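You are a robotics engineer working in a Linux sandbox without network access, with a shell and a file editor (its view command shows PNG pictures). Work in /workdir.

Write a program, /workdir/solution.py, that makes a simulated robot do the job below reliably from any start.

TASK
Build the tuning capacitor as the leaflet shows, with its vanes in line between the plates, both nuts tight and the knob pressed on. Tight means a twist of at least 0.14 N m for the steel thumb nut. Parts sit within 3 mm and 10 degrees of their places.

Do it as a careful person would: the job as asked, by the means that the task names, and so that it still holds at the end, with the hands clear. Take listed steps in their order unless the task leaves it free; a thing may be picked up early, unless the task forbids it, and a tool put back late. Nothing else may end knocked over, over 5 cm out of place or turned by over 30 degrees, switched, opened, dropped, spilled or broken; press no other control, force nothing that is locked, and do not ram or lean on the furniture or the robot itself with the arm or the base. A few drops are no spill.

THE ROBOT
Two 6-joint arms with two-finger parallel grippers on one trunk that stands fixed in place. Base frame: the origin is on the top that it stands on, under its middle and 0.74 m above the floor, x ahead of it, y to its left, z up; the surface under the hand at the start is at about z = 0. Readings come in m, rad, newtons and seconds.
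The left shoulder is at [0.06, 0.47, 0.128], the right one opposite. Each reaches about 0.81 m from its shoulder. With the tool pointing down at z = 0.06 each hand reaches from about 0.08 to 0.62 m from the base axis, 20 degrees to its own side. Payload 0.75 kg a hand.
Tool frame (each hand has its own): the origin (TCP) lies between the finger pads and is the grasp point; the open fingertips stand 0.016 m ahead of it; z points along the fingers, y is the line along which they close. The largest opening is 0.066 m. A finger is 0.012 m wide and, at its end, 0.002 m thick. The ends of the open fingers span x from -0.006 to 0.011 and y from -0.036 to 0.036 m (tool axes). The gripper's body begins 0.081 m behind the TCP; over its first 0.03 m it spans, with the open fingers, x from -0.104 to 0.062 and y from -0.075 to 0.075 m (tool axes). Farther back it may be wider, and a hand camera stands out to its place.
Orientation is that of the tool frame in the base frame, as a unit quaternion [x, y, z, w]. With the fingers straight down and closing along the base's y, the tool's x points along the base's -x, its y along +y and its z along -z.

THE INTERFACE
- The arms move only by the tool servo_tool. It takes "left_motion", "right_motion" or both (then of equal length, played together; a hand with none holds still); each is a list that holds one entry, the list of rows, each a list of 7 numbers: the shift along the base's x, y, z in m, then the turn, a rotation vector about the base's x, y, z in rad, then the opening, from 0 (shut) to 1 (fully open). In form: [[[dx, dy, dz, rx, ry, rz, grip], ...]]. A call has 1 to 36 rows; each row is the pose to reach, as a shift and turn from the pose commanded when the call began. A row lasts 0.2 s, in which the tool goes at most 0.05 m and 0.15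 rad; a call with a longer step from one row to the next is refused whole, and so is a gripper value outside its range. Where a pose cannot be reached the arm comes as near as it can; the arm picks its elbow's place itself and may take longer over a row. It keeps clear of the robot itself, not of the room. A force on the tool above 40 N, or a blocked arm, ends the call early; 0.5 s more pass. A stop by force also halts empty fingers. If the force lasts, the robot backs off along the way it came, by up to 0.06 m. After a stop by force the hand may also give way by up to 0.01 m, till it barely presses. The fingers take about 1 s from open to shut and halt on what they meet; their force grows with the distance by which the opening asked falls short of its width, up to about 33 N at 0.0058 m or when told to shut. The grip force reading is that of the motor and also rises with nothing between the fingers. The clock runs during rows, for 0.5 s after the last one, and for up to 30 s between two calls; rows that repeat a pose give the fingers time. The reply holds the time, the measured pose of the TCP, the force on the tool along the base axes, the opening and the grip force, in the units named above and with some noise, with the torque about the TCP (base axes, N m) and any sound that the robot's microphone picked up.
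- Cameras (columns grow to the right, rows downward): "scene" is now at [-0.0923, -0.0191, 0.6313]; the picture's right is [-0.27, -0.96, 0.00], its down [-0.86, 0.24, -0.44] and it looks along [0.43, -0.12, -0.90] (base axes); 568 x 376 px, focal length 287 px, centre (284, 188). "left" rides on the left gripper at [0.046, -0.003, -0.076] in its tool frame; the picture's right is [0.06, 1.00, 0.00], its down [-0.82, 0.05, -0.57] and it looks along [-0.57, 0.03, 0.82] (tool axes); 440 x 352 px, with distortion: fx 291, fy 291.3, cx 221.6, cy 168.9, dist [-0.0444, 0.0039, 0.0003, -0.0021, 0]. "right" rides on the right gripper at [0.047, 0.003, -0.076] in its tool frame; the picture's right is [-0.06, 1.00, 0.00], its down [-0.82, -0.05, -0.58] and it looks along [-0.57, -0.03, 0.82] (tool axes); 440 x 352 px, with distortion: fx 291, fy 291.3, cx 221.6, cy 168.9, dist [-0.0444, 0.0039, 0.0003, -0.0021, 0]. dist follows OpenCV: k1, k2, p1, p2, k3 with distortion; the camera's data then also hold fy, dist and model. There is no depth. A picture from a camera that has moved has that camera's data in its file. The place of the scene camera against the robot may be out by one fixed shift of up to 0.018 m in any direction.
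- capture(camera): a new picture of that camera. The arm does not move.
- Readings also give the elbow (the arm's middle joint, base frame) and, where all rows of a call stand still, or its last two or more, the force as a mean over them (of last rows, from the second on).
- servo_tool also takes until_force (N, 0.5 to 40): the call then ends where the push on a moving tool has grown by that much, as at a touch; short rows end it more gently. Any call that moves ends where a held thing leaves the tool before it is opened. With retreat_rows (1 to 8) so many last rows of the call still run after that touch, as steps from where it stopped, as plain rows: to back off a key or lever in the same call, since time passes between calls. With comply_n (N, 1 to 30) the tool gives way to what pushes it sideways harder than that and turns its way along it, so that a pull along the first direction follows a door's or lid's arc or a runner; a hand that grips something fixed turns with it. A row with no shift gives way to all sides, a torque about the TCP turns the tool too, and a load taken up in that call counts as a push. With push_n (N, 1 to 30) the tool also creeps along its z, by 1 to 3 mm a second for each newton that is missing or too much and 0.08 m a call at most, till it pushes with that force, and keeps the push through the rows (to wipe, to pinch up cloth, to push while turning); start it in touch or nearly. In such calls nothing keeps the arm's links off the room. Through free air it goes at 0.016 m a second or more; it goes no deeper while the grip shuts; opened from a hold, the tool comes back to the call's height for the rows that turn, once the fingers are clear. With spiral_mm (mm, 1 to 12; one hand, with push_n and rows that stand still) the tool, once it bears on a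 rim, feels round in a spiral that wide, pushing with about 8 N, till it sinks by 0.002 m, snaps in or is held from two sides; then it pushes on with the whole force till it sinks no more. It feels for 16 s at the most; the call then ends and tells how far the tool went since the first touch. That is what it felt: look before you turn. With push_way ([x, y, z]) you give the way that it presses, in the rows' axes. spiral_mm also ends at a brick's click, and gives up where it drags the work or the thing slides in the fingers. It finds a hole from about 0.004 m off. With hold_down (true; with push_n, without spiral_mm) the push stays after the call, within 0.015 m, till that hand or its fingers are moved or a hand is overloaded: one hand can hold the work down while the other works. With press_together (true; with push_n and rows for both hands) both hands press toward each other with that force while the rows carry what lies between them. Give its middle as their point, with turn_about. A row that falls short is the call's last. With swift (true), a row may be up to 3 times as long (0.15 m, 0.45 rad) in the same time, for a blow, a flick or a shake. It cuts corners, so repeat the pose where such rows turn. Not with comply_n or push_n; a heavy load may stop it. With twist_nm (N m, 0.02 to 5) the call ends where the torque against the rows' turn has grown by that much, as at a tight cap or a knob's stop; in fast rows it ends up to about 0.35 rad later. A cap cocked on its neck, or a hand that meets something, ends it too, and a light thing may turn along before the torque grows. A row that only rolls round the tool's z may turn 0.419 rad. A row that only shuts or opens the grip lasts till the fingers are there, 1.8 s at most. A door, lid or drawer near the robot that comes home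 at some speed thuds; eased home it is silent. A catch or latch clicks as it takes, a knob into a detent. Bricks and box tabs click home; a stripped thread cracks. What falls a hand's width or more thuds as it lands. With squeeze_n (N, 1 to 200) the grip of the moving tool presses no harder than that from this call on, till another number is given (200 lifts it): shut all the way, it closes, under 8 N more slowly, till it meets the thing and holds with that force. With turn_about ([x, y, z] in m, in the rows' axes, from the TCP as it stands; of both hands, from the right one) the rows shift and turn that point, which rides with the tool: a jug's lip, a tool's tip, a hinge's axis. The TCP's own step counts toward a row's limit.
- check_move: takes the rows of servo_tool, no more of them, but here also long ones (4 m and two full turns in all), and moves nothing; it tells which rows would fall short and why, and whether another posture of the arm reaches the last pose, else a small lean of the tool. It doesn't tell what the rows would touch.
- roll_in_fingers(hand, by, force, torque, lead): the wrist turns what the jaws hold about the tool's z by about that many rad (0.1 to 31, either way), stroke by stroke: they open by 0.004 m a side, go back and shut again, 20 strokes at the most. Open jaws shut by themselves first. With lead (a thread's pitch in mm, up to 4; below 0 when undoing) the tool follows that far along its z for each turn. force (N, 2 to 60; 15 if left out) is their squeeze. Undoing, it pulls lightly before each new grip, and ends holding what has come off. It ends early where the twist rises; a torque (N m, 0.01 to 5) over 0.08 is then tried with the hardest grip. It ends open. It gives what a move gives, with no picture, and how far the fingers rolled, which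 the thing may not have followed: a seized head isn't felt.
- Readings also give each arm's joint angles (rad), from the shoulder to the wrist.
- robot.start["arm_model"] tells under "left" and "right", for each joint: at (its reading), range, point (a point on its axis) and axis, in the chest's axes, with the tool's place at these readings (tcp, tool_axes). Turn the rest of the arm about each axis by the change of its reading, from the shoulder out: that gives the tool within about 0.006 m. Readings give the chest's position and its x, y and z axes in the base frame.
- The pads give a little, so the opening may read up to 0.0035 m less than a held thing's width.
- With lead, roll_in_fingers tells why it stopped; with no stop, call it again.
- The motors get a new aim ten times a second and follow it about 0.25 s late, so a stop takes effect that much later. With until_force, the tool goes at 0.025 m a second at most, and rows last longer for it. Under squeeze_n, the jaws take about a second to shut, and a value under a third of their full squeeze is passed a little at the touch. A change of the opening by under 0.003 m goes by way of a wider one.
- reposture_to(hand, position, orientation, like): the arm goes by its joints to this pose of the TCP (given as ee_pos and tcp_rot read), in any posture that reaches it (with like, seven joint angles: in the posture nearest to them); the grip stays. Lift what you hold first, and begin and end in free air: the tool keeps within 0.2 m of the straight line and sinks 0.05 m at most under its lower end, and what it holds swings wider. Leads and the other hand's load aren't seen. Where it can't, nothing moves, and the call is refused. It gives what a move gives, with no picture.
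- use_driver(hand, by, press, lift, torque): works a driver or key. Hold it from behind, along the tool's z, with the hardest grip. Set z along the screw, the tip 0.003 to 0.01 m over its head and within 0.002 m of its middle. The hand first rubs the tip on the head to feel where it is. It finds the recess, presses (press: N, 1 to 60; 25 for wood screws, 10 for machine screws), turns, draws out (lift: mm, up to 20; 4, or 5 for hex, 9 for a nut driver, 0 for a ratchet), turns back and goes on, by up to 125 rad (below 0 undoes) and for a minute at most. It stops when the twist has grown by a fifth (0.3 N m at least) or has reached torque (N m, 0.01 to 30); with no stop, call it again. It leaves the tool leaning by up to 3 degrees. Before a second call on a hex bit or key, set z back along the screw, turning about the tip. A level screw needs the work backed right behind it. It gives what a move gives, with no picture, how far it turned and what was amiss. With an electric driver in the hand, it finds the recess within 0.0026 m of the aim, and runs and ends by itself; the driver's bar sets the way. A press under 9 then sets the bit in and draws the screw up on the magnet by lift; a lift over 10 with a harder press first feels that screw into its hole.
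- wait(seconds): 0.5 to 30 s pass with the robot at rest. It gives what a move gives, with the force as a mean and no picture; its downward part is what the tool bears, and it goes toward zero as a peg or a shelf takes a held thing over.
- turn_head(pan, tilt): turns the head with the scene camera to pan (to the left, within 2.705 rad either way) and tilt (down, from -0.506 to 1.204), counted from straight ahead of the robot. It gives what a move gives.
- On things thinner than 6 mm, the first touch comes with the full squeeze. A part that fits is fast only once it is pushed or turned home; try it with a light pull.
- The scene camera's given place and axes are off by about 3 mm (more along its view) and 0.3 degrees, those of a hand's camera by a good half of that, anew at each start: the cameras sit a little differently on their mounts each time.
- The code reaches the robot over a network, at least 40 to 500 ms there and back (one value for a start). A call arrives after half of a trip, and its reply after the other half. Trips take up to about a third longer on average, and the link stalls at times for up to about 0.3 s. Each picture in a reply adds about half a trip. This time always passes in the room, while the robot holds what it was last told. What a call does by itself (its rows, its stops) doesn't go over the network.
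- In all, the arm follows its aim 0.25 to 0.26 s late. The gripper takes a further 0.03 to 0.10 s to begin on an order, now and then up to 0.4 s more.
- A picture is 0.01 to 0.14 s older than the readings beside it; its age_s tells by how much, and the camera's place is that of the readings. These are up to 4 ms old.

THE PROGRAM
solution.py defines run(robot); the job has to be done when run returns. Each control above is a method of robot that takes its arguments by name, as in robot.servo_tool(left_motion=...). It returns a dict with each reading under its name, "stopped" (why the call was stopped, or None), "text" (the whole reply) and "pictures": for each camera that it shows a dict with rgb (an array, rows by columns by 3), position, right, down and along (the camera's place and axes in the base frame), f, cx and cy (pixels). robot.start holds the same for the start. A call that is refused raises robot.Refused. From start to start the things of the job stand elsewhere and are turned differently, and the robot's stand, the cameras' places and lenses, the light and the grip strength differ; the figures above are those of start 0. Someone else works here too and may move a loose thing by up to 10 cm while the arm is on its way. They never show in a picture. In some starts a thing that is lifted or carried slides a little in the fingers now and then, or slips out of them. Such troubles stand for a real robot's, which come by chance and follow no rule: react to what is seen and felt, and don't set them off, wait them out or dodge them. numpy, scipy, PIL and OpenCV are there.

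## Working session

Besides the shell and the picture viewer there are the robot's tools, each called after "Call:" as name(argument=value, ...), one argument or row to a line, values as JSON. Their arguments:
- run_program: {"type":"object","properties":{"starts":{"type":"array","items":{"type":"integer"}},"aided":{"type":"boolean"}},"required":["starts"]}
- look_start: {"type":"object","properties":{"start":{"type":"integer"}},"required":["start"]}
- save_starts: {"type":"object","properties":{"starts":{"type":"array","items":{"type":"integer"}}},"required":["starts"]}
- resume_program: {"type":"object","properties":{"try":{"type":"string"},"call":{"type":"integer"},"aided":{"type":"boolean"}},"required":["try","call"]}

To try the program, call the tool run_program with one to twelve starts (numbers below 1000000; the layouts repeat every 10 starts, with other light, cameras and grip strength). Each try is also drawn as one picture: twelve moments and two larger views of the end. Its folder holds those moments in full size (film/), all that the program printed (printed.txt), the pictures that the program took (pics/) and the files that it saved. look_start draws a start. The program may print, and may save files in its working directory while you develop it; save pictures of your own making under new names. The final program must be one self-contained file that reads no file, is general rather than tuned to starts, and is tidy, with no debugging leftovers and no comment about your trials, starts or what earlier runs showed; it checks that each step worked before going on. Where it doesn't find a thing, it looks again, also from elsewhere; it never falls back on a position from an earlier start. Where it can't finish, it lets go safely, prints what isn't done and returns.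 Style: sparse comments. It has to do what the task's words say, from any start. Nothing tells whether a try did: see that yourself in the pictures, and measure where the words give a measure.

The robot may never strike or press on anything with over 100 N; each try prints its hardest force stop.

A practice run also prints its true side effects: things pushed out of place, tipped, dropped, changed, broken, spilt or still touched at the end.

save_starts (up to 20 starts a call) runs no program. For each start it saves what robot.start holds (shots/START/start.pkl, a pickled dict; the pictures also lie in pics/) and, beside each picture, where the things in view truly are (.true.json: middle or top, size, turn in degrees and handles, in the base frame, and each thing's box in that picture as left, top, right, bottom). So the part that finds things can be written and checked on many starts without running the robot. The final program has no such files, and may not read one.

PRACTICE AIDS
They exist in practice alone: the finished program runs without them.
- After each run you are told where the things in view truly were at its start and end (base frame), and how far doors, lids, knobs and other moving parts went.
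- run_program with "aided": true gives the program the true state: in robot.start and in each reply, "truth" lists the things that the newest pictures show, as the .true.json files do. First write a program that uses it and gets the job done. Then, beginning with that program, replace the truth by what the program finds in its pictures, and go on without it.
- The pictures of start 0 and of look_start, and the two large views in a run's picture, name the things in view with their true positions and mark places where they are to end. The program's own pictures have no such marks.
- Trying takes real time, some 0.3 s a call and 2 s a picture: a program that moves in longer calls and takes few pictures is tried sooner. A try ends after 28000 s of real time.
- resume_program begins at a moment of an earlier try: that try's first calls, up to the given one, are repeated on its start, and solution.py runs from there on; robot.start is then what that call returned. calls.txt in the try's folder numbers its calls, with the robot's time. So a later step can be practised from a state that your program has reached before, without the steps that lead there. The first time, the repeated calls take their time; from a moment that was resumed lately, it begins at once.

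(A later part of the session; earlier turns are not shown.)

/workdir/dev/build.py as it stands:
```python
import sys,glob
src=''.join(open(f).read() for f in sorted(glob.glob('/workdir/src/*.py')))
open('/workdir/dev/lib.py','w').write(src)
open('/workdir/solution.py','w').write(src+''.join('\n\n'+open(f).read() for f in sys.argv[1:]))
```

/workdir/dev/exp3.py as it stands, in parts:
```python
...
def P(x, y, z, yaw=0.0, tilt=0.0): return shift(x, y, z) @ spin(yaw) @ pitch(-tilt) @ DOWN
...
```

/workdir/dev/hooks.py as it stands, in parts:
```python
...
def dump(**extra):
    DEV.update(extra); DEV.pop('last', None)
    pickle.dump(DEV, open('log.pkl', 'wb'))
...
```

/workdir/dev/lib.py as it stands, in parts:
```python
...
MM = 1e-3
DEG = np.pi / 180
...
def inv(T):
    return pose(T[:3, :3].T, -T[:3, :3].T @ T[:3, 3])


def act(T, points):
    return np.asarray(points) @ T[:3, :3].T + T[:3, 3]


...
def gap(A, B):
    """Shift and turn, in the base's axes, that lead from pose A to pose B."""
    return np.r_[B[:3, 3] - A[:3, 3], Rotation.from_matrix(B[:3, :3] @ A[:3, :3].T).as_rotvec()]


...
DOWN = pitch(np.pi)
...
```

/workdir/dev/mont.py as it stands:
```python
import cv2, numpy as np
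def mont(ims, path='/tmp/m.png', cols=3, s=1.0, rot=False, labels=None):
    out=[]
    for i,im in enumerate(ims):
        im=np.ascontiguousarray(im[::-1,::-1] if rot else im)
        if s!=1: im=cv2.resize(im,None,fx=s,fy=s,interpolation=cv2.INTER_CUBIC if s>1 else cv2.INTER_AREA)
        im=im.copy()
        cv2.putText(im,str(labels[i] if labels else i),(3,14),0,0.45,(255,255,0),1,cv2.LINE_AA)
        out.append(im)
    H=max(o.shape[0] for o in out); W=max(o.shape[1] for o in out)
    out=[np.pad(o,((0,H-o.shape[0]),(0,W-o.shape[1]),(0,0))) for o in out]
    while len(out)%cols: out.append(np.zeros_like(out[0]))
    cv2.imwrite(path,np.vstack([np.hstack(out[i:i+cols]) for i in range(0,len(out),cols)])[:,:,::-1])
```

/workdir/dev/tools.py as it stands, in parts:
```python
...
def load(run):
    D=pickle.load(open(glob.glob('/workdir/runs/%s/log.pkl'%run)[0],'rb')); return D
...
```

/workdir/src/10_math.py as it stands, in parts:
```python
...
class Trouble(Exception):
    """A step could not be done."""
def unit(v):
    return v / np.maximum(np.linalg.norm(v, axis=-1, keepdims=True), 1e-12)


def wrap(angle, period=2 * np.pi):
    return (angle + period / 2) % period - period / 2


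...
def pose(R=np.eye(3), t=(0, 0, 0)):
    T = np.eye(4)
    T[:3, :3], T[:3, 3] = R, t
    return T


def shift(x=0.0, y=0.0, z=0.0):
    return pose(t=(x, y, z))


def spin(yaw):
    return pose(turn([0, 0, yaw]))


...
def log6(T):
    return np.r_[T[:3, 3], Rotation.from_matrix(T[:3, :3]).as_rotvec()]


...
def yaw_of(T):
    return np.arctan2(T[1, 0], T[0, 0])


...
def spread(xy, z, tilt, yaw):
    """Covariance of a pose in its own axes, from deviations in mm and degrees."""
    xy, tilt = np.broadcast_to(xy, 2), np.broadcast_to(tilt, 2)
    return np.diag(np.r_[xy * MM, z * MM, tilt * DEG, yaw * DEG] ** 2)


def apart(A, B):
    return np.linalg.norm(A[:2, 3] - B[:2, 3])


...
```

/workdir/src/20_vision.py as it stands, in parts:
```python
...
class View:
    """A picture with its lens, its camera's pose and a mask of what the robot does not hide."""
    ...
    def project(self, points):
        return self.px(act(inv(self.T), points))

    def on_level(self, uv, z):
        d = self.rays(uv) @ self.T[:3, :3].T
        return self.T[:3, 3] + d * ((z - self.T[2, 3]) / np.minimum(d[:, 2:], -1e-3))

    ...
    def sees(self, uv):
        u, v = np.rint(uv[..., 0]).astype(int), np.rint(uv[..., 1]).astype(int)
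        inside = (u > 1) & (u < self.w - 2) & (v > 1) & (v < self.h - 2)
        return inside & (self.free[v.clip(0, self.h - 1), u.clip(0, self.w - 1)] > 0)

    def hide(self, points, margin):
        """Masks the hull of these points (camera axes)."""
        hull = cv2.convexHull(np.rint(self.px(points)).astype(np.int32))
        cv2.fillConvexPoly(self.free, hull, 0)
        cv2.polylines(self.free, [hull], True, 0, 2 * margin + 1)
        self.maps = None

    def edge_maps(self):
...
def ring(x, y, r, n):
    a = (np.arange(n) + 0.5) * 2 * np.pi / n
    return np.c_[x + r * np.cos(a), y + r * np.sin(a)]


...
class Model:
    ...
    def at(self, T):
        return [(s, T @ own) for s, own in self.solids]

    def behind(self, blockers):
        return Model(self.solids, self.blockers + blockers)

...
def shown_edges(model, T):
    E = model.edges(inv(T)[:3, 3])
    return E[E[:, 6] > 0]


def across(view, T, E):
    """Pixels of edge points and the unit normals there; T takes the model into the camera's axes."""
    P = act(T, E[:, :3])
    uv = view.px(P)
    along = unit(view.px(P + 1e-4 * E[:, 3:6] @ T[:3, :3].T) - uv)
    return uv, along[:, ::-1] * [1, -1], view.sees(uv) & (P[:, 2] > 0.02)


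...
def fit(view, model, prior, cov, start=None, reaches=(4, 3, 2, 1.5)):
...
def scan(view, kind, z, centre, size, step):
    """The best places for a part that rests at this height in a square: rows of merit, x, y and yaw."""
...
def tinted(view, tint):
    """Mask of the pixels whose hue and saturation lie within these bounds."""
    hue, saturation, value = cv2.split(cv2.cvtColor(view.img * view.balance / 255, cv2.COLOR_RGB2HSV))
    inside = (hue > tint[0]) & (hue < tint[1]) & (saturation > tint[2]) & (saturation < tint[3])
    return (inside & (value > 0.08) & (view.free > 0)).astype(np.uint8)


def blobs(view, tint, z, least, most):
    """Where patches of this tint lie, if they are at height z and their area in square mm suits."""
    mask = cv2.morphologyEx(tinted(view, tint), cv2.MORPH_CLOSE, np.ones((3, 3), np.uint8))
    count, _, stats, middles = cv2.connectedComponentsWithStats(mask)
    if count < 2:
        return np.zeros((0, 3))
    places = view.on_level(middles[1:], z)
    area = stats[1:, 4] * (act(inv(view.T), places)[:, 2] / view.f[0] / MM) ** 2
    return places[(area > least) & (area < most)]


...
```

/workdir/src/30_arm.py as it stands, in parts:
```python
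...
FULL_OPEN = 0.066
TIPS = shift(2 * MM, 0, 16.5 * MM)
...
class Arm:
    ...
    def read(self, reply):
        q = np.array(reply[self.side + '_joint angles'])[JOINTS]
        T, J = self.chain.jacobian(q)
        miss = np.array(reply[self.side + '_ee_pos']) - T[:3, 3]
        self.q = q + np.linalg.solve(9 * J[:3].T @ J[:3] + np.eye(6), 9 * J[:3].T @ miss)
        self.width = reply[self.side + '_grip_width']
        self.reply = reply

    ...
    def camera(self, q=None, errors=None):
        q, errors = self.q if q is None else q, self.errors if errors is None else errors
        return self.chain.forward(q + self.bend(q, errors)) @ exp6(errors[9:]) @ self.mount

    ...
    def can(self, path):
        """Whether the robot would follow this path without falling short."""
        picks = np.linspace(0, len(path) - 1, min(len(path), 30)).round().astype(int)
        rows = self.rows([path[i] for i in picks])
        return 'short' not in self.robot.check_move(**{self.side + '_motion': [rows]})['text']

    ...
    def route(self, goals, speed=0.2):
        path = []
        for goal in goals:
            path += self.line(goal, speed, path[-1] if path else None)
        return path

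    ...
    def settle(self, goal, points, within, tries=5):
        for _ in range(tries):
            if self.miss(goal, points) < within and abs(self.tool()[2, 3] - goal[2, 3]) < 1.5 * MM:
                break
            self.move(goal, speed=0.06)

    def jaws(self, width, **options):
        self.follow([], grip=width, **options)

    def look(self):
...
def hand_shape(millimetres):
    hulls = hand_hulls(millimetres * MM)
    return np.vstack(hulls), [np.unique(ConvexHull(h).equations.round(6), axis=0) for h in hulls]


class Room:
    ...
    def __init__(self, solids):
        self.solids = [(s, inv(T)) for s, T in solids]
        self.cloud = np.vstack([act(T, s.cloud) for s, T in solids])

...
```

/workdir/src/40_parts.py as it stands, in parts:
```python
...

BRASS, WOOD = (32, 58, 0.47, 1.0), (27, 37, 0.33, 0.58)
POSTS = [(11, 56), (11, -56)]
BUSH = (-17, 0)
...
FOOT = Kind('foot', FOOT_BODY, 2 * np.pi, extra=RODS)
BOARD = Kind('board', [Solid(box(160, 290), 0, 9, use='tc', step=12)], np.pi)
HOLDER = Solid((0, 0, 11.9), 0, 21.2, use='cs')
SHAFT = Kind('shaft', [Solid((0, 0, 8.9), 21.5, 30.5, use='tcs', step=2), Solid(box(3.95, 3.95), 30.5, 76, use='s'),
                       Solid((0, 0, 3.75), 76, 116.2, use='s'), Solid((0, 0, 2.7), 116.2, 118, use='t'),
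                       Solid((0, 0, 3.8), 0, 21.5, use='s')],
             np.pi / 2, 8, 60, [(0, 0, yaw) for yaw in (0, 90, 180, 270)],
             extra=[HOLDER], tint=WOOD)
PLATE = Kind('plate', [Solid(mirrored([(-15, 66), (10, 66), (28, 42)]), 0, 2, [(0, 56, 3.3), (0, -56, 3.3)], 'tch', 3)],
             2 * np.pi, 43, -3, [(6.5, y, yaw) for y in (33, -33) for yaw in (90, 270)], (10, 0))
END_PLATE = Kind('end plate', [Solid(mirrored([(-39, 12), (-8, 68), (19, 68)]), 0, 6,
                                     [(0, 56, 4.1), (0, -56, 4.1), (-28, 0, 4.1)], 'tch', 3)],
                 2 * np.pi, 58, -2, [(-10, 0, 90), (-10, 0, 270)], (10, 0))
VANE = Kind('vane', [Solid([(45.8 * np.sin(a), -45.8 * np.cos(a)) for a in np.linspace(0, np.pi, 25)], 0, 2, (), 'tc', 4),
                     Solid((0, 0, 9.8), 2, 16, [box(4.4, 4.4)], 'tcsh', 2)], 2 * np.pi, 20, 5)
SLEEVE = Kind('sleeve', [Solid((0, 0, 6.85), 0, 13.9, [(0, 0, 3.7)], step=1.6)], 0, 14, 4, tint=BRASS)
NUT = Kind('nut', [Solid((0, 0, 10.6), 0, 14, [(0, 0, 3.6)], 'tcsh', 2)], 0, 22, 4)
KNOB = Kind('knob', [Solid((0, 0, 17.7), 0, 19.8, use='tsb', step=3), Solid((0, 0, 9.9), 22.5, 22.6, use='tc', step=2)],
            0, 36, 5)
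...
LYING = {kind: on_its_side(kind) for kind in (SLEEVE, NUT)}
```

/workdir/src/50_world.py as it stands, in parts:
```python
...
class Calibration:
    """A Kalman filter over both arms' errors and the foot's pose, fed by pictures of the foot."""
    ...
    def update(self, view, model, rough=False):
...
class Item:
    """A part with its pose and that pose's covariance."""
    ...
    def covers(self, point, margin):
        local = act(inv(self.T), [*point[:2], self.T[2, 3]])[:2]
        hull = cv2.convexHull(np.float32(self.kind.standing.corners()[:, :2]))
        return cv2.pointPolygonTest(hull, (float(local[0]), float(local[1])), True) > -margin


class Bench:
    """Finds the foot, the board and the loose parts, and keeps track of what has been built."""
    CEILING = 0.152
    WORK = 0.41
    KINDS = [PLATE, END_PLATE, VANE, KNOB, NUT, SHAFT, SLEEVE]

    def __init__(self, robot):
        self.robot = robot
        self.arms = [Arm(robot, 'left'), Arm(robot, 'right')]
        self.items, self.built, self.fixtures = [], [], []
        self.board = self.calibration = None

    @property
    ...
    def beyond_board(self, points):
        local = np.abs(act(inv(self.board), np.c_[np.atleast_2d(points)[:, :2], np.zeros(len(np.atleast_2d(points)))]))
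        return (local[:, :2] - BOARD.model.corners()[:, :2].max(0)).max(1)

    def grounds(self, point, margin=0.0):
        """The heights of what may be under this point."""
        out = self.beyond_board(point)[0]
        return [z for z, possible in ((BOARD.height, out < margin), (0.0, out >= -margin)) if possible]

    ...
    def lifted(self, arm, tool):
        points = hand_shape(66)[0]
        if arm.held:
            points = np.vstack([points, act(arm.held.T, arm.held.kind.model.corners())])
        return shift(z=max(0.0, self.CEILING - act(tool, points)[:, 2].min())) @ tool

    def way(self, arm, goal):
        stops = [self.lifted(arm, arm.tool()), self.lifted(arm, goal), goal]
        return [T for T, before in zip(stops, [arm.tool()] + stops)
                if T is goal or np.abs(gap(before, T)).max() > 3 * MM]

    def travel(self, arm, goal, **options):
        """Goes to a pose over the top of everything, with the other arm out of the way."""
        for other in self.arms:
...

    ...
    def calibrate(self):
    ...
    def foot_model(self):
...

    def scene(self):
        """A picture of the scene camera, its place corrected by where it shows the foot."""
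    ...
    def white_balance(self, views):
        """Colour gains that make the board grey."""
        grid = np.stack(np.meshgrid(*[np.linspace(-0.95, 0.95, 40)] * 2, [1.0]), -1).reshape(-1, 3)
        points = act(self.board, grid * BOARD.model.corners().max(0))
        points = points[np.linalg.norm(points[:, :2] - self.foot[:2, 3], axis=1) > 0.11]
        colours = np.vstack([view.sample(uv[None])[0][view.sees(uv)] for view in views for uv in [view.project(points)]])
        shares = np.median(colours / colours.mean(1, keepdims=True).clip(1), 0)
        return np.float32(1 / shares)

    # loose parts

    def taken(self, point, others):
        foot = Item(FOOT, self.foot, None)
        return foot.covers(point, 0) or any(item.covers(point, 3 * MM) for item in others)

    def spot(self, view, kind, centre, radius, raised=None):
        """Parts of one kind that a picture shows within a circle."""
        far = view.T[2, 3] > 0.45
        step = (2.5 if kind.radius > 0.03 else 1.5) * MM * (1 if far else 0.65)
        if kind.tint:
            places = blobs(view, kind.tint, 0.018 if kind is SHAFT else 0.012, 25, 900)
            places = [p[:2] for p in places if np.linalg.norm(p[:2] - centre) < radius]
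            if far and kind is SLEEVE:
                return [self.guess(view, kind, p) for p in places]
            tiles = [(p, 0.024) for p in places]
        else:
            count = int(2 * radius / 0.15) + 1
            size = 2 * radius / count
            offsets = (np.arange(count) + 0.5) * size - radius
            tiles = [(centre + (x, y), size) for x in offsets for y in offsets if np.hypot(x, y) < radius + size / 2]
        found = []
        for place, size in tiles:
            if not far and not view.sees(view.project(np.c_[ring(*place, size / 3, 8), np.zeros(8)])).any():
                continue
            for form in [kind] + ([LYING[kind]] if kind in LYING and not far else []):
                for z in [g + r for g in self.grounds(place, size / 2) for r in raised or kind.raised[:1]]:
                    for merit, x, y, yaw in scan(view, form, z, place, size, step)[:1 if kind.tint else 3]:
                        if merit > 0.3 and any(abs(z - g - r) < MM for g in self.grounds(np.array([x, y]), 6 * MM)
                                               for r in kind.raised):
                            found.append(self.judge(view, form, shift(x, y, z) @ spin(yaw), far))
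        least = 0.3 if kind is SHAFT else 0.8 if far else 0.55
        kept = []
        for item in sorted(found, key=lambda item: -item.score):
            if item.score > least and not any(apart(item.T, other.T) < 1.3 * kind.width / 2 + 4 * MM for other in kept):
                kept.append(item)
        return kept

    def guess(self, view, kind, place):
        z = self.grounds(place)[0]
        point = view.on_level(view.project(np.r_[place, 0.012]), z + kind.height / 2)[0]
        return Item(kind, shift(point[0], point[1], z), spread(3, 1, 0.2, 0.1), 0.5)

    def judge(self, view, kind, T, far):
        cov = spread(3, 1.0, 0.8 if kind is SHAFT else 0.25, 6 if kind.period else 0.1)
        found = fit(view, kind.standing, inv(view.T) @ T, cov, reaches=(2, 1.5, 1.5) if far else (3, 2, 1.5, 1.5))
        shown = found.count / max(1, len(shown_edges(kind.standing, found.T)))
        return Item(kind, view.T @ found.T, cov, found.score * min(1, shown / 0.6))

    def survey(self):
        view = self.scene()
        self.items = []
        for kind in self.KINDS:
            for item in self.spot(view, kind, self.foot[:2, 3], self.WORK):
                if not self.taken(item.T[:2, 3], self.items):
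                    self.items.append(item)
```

View /tmp/m.png

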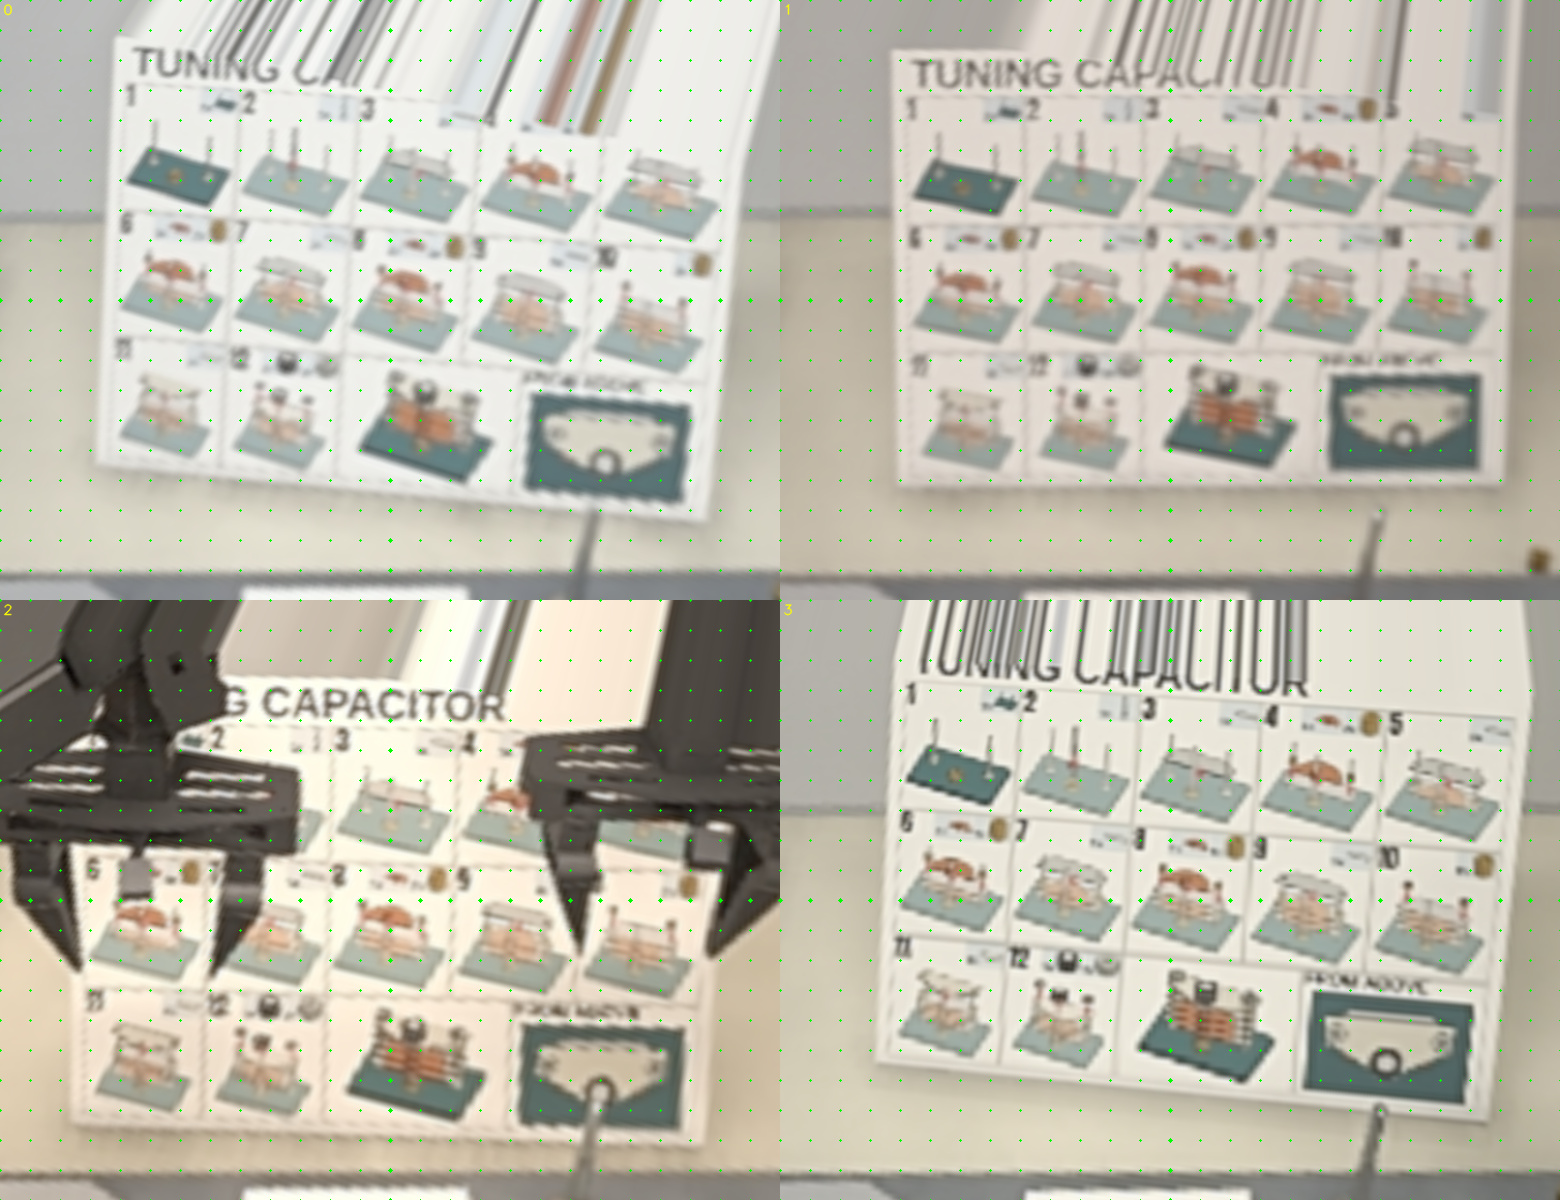

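```bash
cd /workdir && cat > /tmp/a.py <<'E'
exec(open('/workdir/dev/tools.py').read())
vs=[]
for s in range(20):
    st=pickle.load(open(f'shots/{s}/start.pkl','rb'))
    class Rb: start=st
    b=Bench(Rb()); b.overview=lambda: View(st['pictures']['scene'])
    b.calibration=Calibration(b.arms,shift(.191,-.064,.009)); v=b.scene(); vs.append(v)
    out=[]
    for tint,op in (((26,36,.3,.56),2),((33,58,.47,1),1)):
        m=cv2.morphologyEx(tinted(v,tint),cv2.MORPH_CLOSE,np.ones((3,3),np.uint8))
        m=cv2.morphologyEx(m,cv2.MORPH_OPEN,np.ones((op,op),np.uint8))
        n,_,stt,cen=cv2.connectedComponentsWithStats(m); P=v.on_level(cen[1:],.02); k=act(inv(v.T),P)[:,2]/v.f[0]*1e3
        A=stt[1:,4]*k*k; L=stt[1:,2:4].max(1)*k
        ok=(b.beyond_board(P)<.13)&(A>(100 if op>1 else 20))&(A<1000)
        out.append(' '.join(('%d/%d@%d,%d'%(a,l,*p[:2]*1e3) if op>1 else '%d/%d'%(a,l)+('H' if np.hypot(p[0]-.329,p[1]+.192)<.018 else '')) for a,l,p in zip(A[ok],L[ok],P[ok])))
    print(s,*out,sep=' | ')
pickle.dump(vs,open('/tmp/vs.pkl','wb'))
E
python3 /tmp/a.py
```

```text
0 | 135/18@463,135 376/23@318,-192 | 161/15 172/17 120/12 133/12 140/14 397/23 134/13 143/13 147/15
1 | 364/23@319,-191 123/14@57,-187 | 185/18 147/14 114/14 161/13 374/23 117/12 121/14 119/14 172/16
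2 | 314/22@318,-191 | 77/13 90/12 336/23 96/11 64/8 77/11 62/8 89/10 36/8
3 | 402/23@319,-191 136/28@53,-104 | 162/18 198/18 166/15 72/12H 186/17 423/25 128/13 141/16 153/15 126/14
4 | 105/12@374,-300 345/24@318,-191 | 106/13 115/16 118/12 140/14 358/24 130/12 192/17 134/12
5 | 359/22@319,-190 104/14@133,-186 | 69/10 72/12 61/12 336/20 70/11 129/14 87/11 93/11 65/8
6 | 331/21@318,-192 | 101/12 101/12 106/15 76/12 87/14 337/21 109/13 86/12 103/12
7 | 368/24@321,-191 | 123/14 103/11 138/13 106/13 165/15 94/10 373/22 135/14 57/8
8 | 117/13@443,-7 400/23@319,-191 | 123/13 110/12 127/12 324/21 100/12 79/11 100/11 115/11 30/8
9 | 361/22@319,-190 111/12@228,-202 | 77/13 64/9 90/12 55/9 348/20 94/11 45/8 74/10 47/7
10 | 374/22@320,-192 | 152/14 169/15 154/15 111/12 124/15 399/22 108/12 117/13 163/15
11 | 386/25@319,-191 137/19@55,-190 | 179/16 136/15 147/15 186/17 436/25 141/15 137/15 159/15 189/17
12 | 388/23@320,-192 | 148/15 44/11H 131/14 380/24 79/12 158/15 144/15 153/14 155/14 148/14
13 | 392/22@320,-191 | 170/14 151/17 153/17 199/19 392/23 99/15 144/15 144/14
14 | 370/21@319,-191 | 160/14 163/16 150/13 188/17 387/21 207/17 176/15 180/15 82/12
15 | 398/22@321,-193 | 149/13 20/6H 110/15 108/12 375/23 108/14 140/16 191/16 50/8 160/15
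16 | 121/15@478,65 110/15@479,154 368/22@320,-191 | 128/13 125/13 136/15 144/15 97/12 104/13 400/22 119/14 136/14
17 | 122/13@467,76 413/24@319,-191 | 145/13 183/18 201/18 122/13 151/15 111/12 384/24 140/14 108/13
18 | 400/25@320,-193 | 136/14 143/14 124/13 124/13 398/23 110/12 128/12 91/11 136/16
19 | 374/22@320,-191 | 96/13 105/12 107/12 97/11 372/23 100/12 126/15 123/12 47/7
```

```bash
cd /workdir && python3 - <<'E'
p='/workdir/src/50_world.py'; s=open(p).read()
a=s.index('    # loose parts')
s=s[:a]+'''    # loose parts

    def taken(self, point, others):
        if any(np.linalg.norm(T[:2, 3] - point) < 0.016 for _, T in self.fixtures):
            return True
        return Item(FOOT, self.foot, None).covers(point, 0) or any(item.covers(point, 2 * MM) for item in others)

    def spot(self, view, kind, centre, radius, anywhere=False):
        """Parts of one kind that a picture shows within a circle, the likeliest first."""
        far = view.T[2, 3] > 0.45
        step = (2.5 if kind.radius > 0.03 else 1.5) * MM * (1 if far else 0.65)
        if kind.tint:
            places = blobs(view, kind.tint, 0.018, *((200, 900) if kind is SHAFT else (20, 500)))
            if kind is SHAFT:
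                places = places + 9 * MM * unit((places - view.T[:3, 3]) * [1, 1, 0])
            tiles = [(p[:2], 0.024) for p in places if np.linalg.norm(p[:2] - centre) < radius]
        else:
            count = int(2 * radius / 0.15) + 1
            size = 2 * radius / count
            offsets = (np.arange(count) + 0.5) * size - radius
            tiles = [(centre + (x, y), size) for x in offsets for y in offsets]
        found = []
        for place, size in tiles:
            rim = np.c_[ring(*place, size / 3, 8), np.full(8, 0.015)]
            if self.beyond_board(rim).min() > self.MARGIN or not view.sees(view.project(rim)).any():
                continue
            if far and kind.tint:
                found.append(self.guess(view, kind, place))
                continue
            for form in [kind] + ([LYING[kind]] if kind in LYING and not far else []):
                for ground in self.grounds(place, size / 2):
                    for raised in kind.raised if anywhere or not far else kind.raised[:1]:
                        for merit, x, y, yaw in scan(view, form, ground + raised, place, size, step):
                            if merit > 0.28 and ground in self.grounds(np.array([x, y]), 6 * MM):
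                                found.append(self.judge(view, form, shift(x, y, ground + raised) @ spin(yaw), far))
        kept = []
        for item in sorted(found, key=lambda item: -item.score):
            if item.score > (0.85 if far else 0.5) and self.beyond_board(item.T[:2, 3])[0] < self.MARGIN:
                if not any(apart(item.T, other.T) < 0.65 * kind.width + 3 * MM for other in kept):
                    kept.append(item)
        return kept

    def guess(self, view, kind, place):
        """A part of which only a patch of colour shows."""
        z = self.grounds(place)[0]
        if kind is not SHAFT:
            place = view.on_level(view.project(np.r_[place, 0.018]), z + kind.height / 2)[0]
        return Item(kind, shift(place[0], place[1], z), spread(4, 1, 0.2, 0.1), 0.9)

    def judge(self, view, kind, T, far):
        cov = spread(3, 1.2, 1.0 if kind is SHAFT else 0.25, 8 if kind.period else 0.1)
        model = kind.standing.behind([(s, inv(T) @ own) for s, own in self.fixtures])
        found = fit(view, model, inv(view.T) @ T, cov, reaches=(2, 1.5, 1.5) if far else (3, 2, 1.5, 1.5))
        shown = found.count / max(1, len(shown_edges(model, found.T)))
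        return Item(kind, view.T @ found.T, found.cov, found.score * min(1, shown / 0.6))

    def survey(self, kinds, anywhere=False):
        view = self.scene()
        self.items = []
        for kind in [kind for kind in self.KINDS if kind in kinds]:
            for item in self.spot(view, kind, self.board[:2, 3], 0.4, anywhere):
                if not self.taken(item.T[:2, 3], self.items):
                    self.items.append(item)
'''
s=s.replace("    WORK = 0.41\n    KINDS = [PLATE, END_PLATE, VANE, KNOB, NUT, SHAFT, SLEEVE]","    MARGIN = 0.13\n    KINDS = [PLATE, END_PLATE, VANE, KNOB, SHAFT, SLEEVE, NUT]")
s=s.replace('''        local = np.abs(act(inv(self.board), np.c_[np.atleast_2d(points)[:, :2], np.zeros(len(np.atleast_2d(points)))]))
        return (local[:, :2] - BOARD.model.corners()[:, :2].max(0)).max(1)''','''        local = (np.atleast_2d(points)[:, :2] - self.board[:2, 3]) @ self.board[:2, :2]
        return (np.abs(local) - BOARD.model.corners()[:, :2].max(0)).max(1)''')
open(p,'w').write(s)
p='/workdir/src/40_parts.py'; s=open(p).read()
s=s.replace("BRASS, WOOD = (32, 58, 0.47, 1.0), (27, 37, 0.33, 0.58)","BRASS, WOOD = (33, 58, 0.47, 1.0), (26, 36, 0.3, 0.56)")
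open(p,'w').write(s)
p='/workdir/src/20_vision.py'; s=open(p).read()
s=s.replace('''    count, _, stats, middles =''','''    if least > 100:
        mask = cv2.morphologyEx(mask, cv2.MORPH_OPEN, np.ones((2, 2), np.uint8))
    count, _, stats, middles =''')
open(p,'w').write(s)
E
cat > src/60_skills.py <<'E'


# ---------------------------------------------------------------- handling

class Seat:
    """A part's place in the foot's axes, the height at which it meets its rods, and the holes that must line up."""

    def __init__(self, kind, xy, z, entry, holes=((0, 0),)):
        self.kind, self.entry = kind, entry * MM
        self.T = shift(xy[0] * MM, xy[1] * MM, z * MM)
        self.holes = np.array([(x, y, 0) for x, y in holes]) * MM

    def turns(self):
        period = self.kind.period or 15 * DEG
        return [self.T @ spin(yaw) for yaw in np.arange(0, 2 * np.pi - 0.01, period)]


class Handler(Bench):
    """Picks parts up and lowers them onto their rods."""
    STEADY = spread(0.3, 0.15, 0.3, 0.6)
    SLIDING = spread(2.0, 4.0, 4.0, 2.0)

    def opening(self, kind):
        return min(FULL_OPEN, kind.width + (9 if kind.radius < 0.03 else 12) * MM)

    def hand_cost(self, arm, tool, width, room):
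        """How awkward a pose of the hand is; None where it cannot be taken."""
        clearance = room.clearance(tool, width)
        if clearance < 0.8 * MM:
            return None
        joints = [arm.joints(T) for T in (tool, self.lifted(arm, shift(z=0.02) @ tool))]
        if any(q is None for q in joints):
            return None
        corners = act(tool, hand_shape(round(width / MM))[0])
        overhang = max(0.0, self.beyond_board(corners[corners[:, 2] < 0.2]).max(initial=0))
        stretched = max(0.0, 0.8 - min(q[2] for q in joints))
        return 0.5 * max(0.0, 5 - clearance / MM) + overhang / 0.03 + 5 * stretched + max(0.0, abs(joints[0][5]) - 2.2)

    def put_poses(self, arm, seat, in_tool, room):
        """Ways to hold a part in its seat: rows of cost and the part's pose in the foot's axes."""
        options = []
        for T in seat.turns():
            tool = self.foot @ T @ inv(in_tool)
            key = (arm.side, *(tool[:3] * 200).round().ravel())
            if key not in room.known:
                room.known[key] = self.hand_cost(arm, tool, seat.kind.width + 6 * MM, room)
            if room.known[key] is not None:
                options.append((room.known[key] + 0.8 * abs(wrap(yaw_of(inv(self.foot) @ tool @ DOWN))), T))
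        return sorted(options, key=lambda option: option[0])

    def clutter(self, view, item, tool):
        """How much the picture shows of other things where the fingertips would land."""
        half = self.opening(item.kind) / 2
        pad = [(x * MM, side * (half + y * MM), 0.0165) for x in range(-5, 11) for y in range(-2, 6) for side in (1, -1)]
        uv = view.project(act(tool, pad))
        own = cv2.convexHull(np.float32(view.project(act(item.T, item.kind.standing.corners()))))
        uv = uv[view.sees(uv) & [cv2.pointPolygonTest(own, tuple(p), True) < -2.5 for p in uv.tolist()]]
        u, v = np.rint(uv).astype(int).T + 80
        return 8 * np.max([m[v, u] for m in view.edge_maps()], 0).clip(0.25).sum() / len(pad) - 2 * len(uv) / len(pad)

    def plan(self, item, seat, arms, view=None):
        """The best arm and grip, in the part's axes, for taking a part to its seat."""
        room, options = self.room(item), []
        width = self.opening(item.kind)
        for arm in arms:
            for grip in item.kind.grips:
                tool = item.T @ grip
                cost = self.hand_cost(arm, tool, width, room)
                puts = cost is not None and self.put_poses(arm, seat, inv(grip), room)
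                if puts:
                    cost += puts[0][0] + 0.3 * abs(arm.joints(tool)[5] - (arm.q[5] if view else 0))
                    if view is not None and item.kind.radius < 0.03:
                        cost += 3 * self.clutter(view, item, tool)
                    options.append((cost + (arm.side == 'left'), arm, grip))
        for _, arm, grip in sorted(options, key=lambda option: option[0])[:12]:
            if self.possible(arm, item.T @ grip):
                return arm, grip
        return None

    def possible(self, arm, goal):
        try:
            return arm.can(arm.route(self.way(arm, goal)))
        except Trouble:
            return False

    def clear_height(self, poses, width, room):
        """The least rise at which the hand can pass through these poses."""
        between = [pose(A[:3, :3], A[:3, 3] + t * (B - A)[:3, 3])
                   for A, B in zip(poses, poses[1:]) for t in np.linspace(0, 1, 5)]
        rise = 0.0
        while min(room.clearance(shift(z=rise) @ T, width) for T in between) < 7 * MM:
            rise += 8 * MM
        return rise

    def refine(self, view, item):
        item.cov = item.cov + spread(0.25, 0.2, 0.1, 0.1)
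        found = search(view, item.kind.standing, inv(view.T) @ item.T, item.cov, 6)
        if found.score > 0.45:
            item.T, item.cov = view.T @ found.T, found.cov
        return found.score > 0.45

    def approach(self, arm, item, grip):
        """Looks at a part from above and returns it as seen from there, with the picture."""
        tool = self.lifted(arm, item.T @ grip)
        goals = [T for T in (tool @ shift(back) for back in (0.04, 0.02, 0.0)) if self.possible(arm, T)]
        self.travel(arm, (goals or [tool])[0], grip=FULL_OPEN)
        view = arm.look()
        others = [other for other in self.items if other is not item]
        seen = [found for found in self.spot(view, item.kind.upright, item.T[:2, 3], 0.035)
                if not self.taken(found.T[:2, 3], [other for other in others if other.kind.upright is not item.kind.upright])]
        self.items = others
        if not seen:
            return None, view
        found = min(seen, key=lambda found: apart(found.T, item.T) / 0.05 - found.score)
        self.items = [other for other in others if apart(other.T, found.T) > 8 * MM] + [found]
        return found, view

    def grasp(self, arm, item, grip):
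        """Measures the part from near by and closes the fingers on it."""
        kind = item.kind
        above = shift(z=kind.height + 0.012 - (grip @ TIPS)[2, 3]) @ item.T @ grip
        near = above @ shift(-0.022 if kind.radius < 0.03 else 0.015)
        if arm.joints(near) is None:
            near = above
        rise = shift(z=self.clear_height([near, above], FULL_OPEN, self.room(item)))
        self.travel(arm, rise @ near)
        if not self.refine(arm.look(), item):
            return False
        self.go(arm, rise @ shift(z=kind.height + 0.012 - (grip @ TIPS)[2, 3]) @ item.T @ grip)
        if not self.refine(arm.look(), item):
            return False
        tool, tips = item.T @ grip, [TIPS[:3, 3]]
        over = shift(z=min(kind.height, 0.03) + 0.004 - min((grip @ TIPS)[2, 3], 0.02)) @ tool
        if kind is SHAFT:
            over = shift(z=0.03) @ tool
        self.go(arm, over, grip=self.opening(kind), rest=2)
        arm.settle(over, tips, 1.0 * MM)
        self.go(arm, tool, speed=0.08)
        if arm.tool()[2, 3] - tool[2, 3] > 4.5 * MM:
            return False
        arm.settle(tool, tips, 1.2 * MM, 3)
        arm.jaws(0)
        if abs(arm.width + 1.5 * MM - kind.width) > 3.5 * MM:
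            return False
        arm.held = Item(kind, inv(arm.tool()) @ item.T, None)
        arm.held.T[1, 3] = inv(grip)[1, 3]
        self.items.remove(item)
        self.regard(arm, spread(0.8, 0.25, 0.5, 2 if kind.period else 0.1))
        return True

    def regard(self, arm, cov=None):
        """Looks how the part lies in the fingers; returns the picture with that part masked."""
        view, held = arm.look(), arm.held
        prior = arm.hand @ held.T
        found = search(view, held.kind.model, prior, self.STEADY if cov is None else cov, 2)
        held.T, held.score = inv(arm.hand) @ found.T, found.score
        for solid, T in held.kind.model.at(found.T):
            view.hide(act(T, solid.corners()), 3)
        return view

    def pick(self, seat):
        """Takes up a part for this seat; returns the arm that holds it."""
        side = np.sign(seat.T[1, 3])
        for _ in range(4):
            items = [item for item in self.items if item.kind.upright is seat.kind]
            for item in sorted(items, key=lambda item: -round(item.score, 1) - 0.1 * side * item.T[1, 3]):
                choice = self.plan(item, seat, self.arms)
                if choice:
                    break
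            else:
                raise Trouble(f'no {seat.kind.name} can be taken')
            arm = choice[0]
            item, view = self.approach(arm, item, choice[1])
            choice = item and item.kind is seat.kind and self.plan(item, seat, [arm], view)
            if choice and self.grasp(arm, item, choice[1]):
                if seat.kind is SHAFT:
                    self.fixtures.append((HOLDER, item.T))
                    self.go(arm, shift(z=0.035) @ arm.tool(), speed=0.08)
                self.go(arm, self.lifted(arm, arm.tool()))
                return arm
            if item in self.items:
                self.items.remove(item)
            self.let_go(arm, self.opening(seat.kind))
        raise Trouble(f'the {seat.kind.name} could not be picked up')

    def let_go(self, arm, width):
        arm.jaws(width)
        arm.held = None
        self.go(arm, self.lifted(arm, arm.tool()))

    def insert(self, arm, seat):
        """Lowers the held part over its rods and down to its seat."""
        place = self.put_poses(arm, seat, arm.held.T, self.room())[0][1]

        def goal(z):
            return self.foot @ shift(z=z - place[2, 3]) @ place @ inv(arm.held.T)

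        def height():
            return (inv(self.foot) @ arm.tool() @ arm.held.T)[2, 3]

        self.travel(arm, goal(seat.entry + 0.022))
        self.calibration.update(self.regard(arm), self.foot_model())
        self.go(arm, goal(seat.entry + 0.004), speed=0.08)
        self.calibration.update(self.regard(arm), self.foot_model())
        for attempt in range(4):
            arm.settle(goal(seat.entry + 0.003), act(arm.held.T, seat.holes), 0.4 * MM, 7)
            z = seat.entry - 0.008
            self.go(arm, goal(z), speed=0.03, contact=True)
            self.regard(arm)
            if height() - z < 4.5 * MM:
                break
            self.go(arm, goal(seat.entry + 0.004), speed=0.05, contact=True)
        else:
            raise Trouble(f'the {seat.kind.name} does not go on')
        while z > place[2, 3] + 0.001:
            z = max(z - 0.022, place[2, 3])
            self.go(arm, goal(z), speed=0.06, contact=True)
            self.regard(arm)
            if height() - z > 6 * MM:
                raise Trouble(f'the {seat.kind.name} sticks')
        self.let_go(arm, seat.kind.width + 6 * MM)
        self.built.append(Item(seat.kind, place, None))


def seats():
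    pair = [(0, 56), (0, -56)]
    steps = [Seat(SHAFT, BUSH, 6.5, 28)]
    for level in range(4):
        z = 28 + 16 * level
        steps.append(Seat(PLATE, (11, 0), z, 115, pair))
        if level < 3:
            steps.append(Seat(VANE, BUSH, z + 8.5, 124.5))
        steps += [Seat(SLEEVE, post, z + 2, 115) for post in POSTS]
    steps.append(Seat(END_PLATE, (11, 0), 92, 124.5, pair + [(-28, 0)]))
    return steps + [Seat(NUT, post, 98, 115) for post in POSTS] + [Seat(KNOB, BUSH, 108, 124.5)]
E
sed -i 's/        self.cloud = np.vstack(\[act(T, s.cloud) for s, T in solids\])/&\n        self.known = {}/' src/30_arm.py
cat > dev/hooks.py <<'E'
import pickle, time, sys, traceback
DEV = dict(views=[], moves=[], T0=time.time(), calls=0, t=0, marks=[])
np.set_printoptions(precision=2, suppress=True, linewidth=200)
def say(*a): print('[%d %ds]' % (DEV['calls'], DEV['t']), *a)
def _wrap_robot(robot):
    class W:
        Refused = robot.Refused
        start = robot.start
        def __getattr__(self, name):
            f = getattr(robot, name)
            def g(**kw):
                DEV['calls'] += 1
                r = f(**kw)
                DEV['t'] = r.get('t', DEV.get('t'))
                extra = [l for l in r['text'].split('\n') if any(w in l for w in ('sound', 'heard', 'click', 'thud', 'crack'))]
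                if r.get('stopped') or extra: say('!!', name, r.get('stopped'), extra)
                if name == 'check_move' and ('short' in r['text'] or not DEV.get('cm')): DEV['cm'] = 1; say('check', r['text'][:110])
                if name == 'roll_in_fingers' or 'push_n' in kw or 'twist_nm' in kw: say(name, [l for l in r['text'].split('\n') if not l.startswith(('left_', 'right_', 'chest', 'head', 't:'))])
                if name == 'capture' and kw['camera'] == 'scene': _keep(View(r['pictures']['scene']), None)
                return r
            return g
    return W()
def _keep(v, arm):
    v.rec = dict(png=cv2.imencode('.png', v.rgb)[1], f=v.f, c=v.c, dist=v.dist, T=v.T, call=DEV['calls'], tag=DEV.get('tag'), fits=[], side='scene', hand=None, id=len(DEV['views']))
    if arm: v.rec.update(q=v.q, side=arm.side, width=v.width, hand=arm.hand, balance=arm.balance)
    DEV['views'].append(v.rec)
def _hook(cls, name):
    def deco(g):
        f = getattr(cls, name)
        setattr(cls, name, lambda self, *a, **k: g(f, self, *a, **k))
    return deco
def _mark(view, label, model, T, score):
    if hasattr(view, 'rec'):
        E = shown_edges(model, T); uv, _, ok = across(view, T, E)
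        view.rec['fits'].append(dict(label=label, T=T, score=score, uv=np.float32(uv[ok])))
@_hook(Arm, 'look')
def _(f, self):
    v = f(self); _keep(v, self); DEV['view'] = v
    return v
@_hook(Arm, 'follow')
def _(f, self, path, *a, **kw):
    q0, aim0 = self.q, self.aim
    r = f(self, path, *a, **kw)
    F = np.array(self.reply[self.side + '_wrist_force'])
    if len(path):
        miss = gap(self.tool(path[-1]), self.tool())
        DEV['moves'].append(dict(side=self.side, q0=q0, aim0=aim0, path=np.array(path), q=self.q, aim=self.aim, miss=miss, F=F, call=DEV['calls'], tag=DEV.get('tag'), kw=kw))
        if kw.get('contact') or np.abs(miss[:3]).max() > .005: say('   move z %.1f miss' % (self.tool()[2, 3] * 1e3), miss * 1e3, 'F', F)
    else: say('   jaws %.1f' % (self.width * 1e3), 'force', self.reply[self.side + '_gripper_force'])
    return r
@_hook(Arm, 'settle')
def _(f, self, goal, points, *a, **k):
    n = DEV['calls']; f(self, goal, points, *a, **k)
    say('   settle n=%d miss %.2f dz %.1f' % (DEV['calls'] - n, self.miss(goal, points) * 1e3, (self.tool()[2, 3] - goal[2, 3]) * 1e3))
_search = search
def search(*a, **k):
    DEV['found'] = _search(*a, **k); return DEV['found']
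@_hook(Calibration, 'update')
def _(f, self, view, model, *a, **k):
    before = inv(view.arm.camera(view.q)) @ self.foot
    r = f(self, view, model, *a, **k); F = DEV['found']; _mark(view, 'foot', model, F.T, F.score)
    say('  cal v%d' % view.rec['id'], r, '%.2f n%d cost %.1f' % (F.score, F.count, F.cost), 'top moved', (act(inv(before) @ F.T, [0.011, 0, .115]) - [0.011, 0, .115]) * 1e3)
    return r
@_hook(Handler, 'refine')
def _(f, self, view, item):
    T0 = item.T; r = f(self, view, item); F = DEV['found']; _mark(view, item.kind.name, item.kind.standing, F.T, F.score)
    say('  refine v%d' % view.rec['id'], '%.2f n%d' % (F.score, F.count), item.T[:3, 3] * 1e3, 'by', log6(inv(T0) @ item.T) * 1e3)
    return r
@_hook(Handler, 'approach')
def _(f, self, arm, item, grip):
    r, view = f(self, arm, item, grip)
    if r: _mark(view, r.kind.name, r.kind.standing, inv(view.T) @ r.T, r.score)
    say('  approach v%d' % view.rec['id'], arm.side, item.T[:3, 3] * 1e3, r and (r.kind.name, round(r.score, 2), r.T[:3, 3] * 1e3, round(yaw_of(r.T) / DEG)))
    return r, view
@_hook(Handler, 'regard')
def _(f, self, arm, *a, **k):
    T0 = arm.held.T; view = f(self, arm, *a, **k); h = arm.held
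    if h:
        free = view.free; view.free = np.ones_like(free); _mark(view, 'held', h.kind.model, arm.hand @ h.T, h.score); view.free = free
        say('  held v%d %.2f w%.1f' % (view.rec['id'], h.score, arm.width * 1e3), 'at', h.T[:3, 3] * 1e3, 'by', gap(T0, h.T) * 1e3, 'in foot', (inv(self.foot) @ arm.tool() @ h.T)[:3, 3] * 1e3)
    return view
@_hook(Bench, 'survey')
def _(f, self, *a, **k):
    f(self, *a, **k); say('survey', *['%s(%d,%d,%.2f)' % (i.kind.name, *i.T[:2, 3] * 1e3, i.score) for i in self.items])
def dump(**extra):
    DEV.update(extra)
    pickle.dump({k: v for k, v in DEV.items() if k not in ('view', 'found')}, open('log.pkl', 'wb'))
E
cat > dev/exp4.py <<'E'
def run(robot):
    robot = _wrap_robot(robot)
    try: go(robot)
    except Exception: traceback.print_exc(file=sys.stdout)
    finally: dump(); print('real', time.time() - DEV['T0'], 'cpu', time.process_time()); print('\n' * 1500)
def go(robot):
    f = round(robot.start['pictures']['scene']['f'])
    h = Handler(robot)
    views = h.calibrate()
    say(log6(h.foot) * 1e3, *[a.errors * 1e3 for a in h.arms])
    h.survey(h.KINDS)
    for arm in h.arms: arm.balance = h.white_balance([v for v in views if v.arm is arm])
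    S = seats()
    todo = {287: S[:3], 281: [S[1], S[3], S[4]], 247: [Seat(SLEEVE, POSTS[0], 28, 115), Seat(SLEEVE, POSTS[1], 28, 115), Seat(END_PLATE, (11, 0), 92, 115, [(0, 56), (0, -56)])], 228: [S[0], S[2], S[6]]}[f]
    for seat in todo:
        DEV['tag'] = seat.kind.name; say('STEP', seat.kind.name)
        arm = h.pick(seat)
        h.insert(arm, seat)
        h.go(arm, arm.tool() @ shift(.03), grip=FULL_OPEN); h.calibration.update(arm.look(), h.foot_model())
E
python3 dev/build.py dev/hooks.py dev/exp4.py; python3 -c "
import pickle
print([round(pickle.load(open(f'shots/{s}/start.pkl','rb'))['pictures']['scene']['f']) for s in range(20)])"
```

```text
[287, 259, 226, 281, 247, 222, 247, 266, 218, 228, 265, 286, 247, 256, 275, 219, 294, 274, 251, 222]
```

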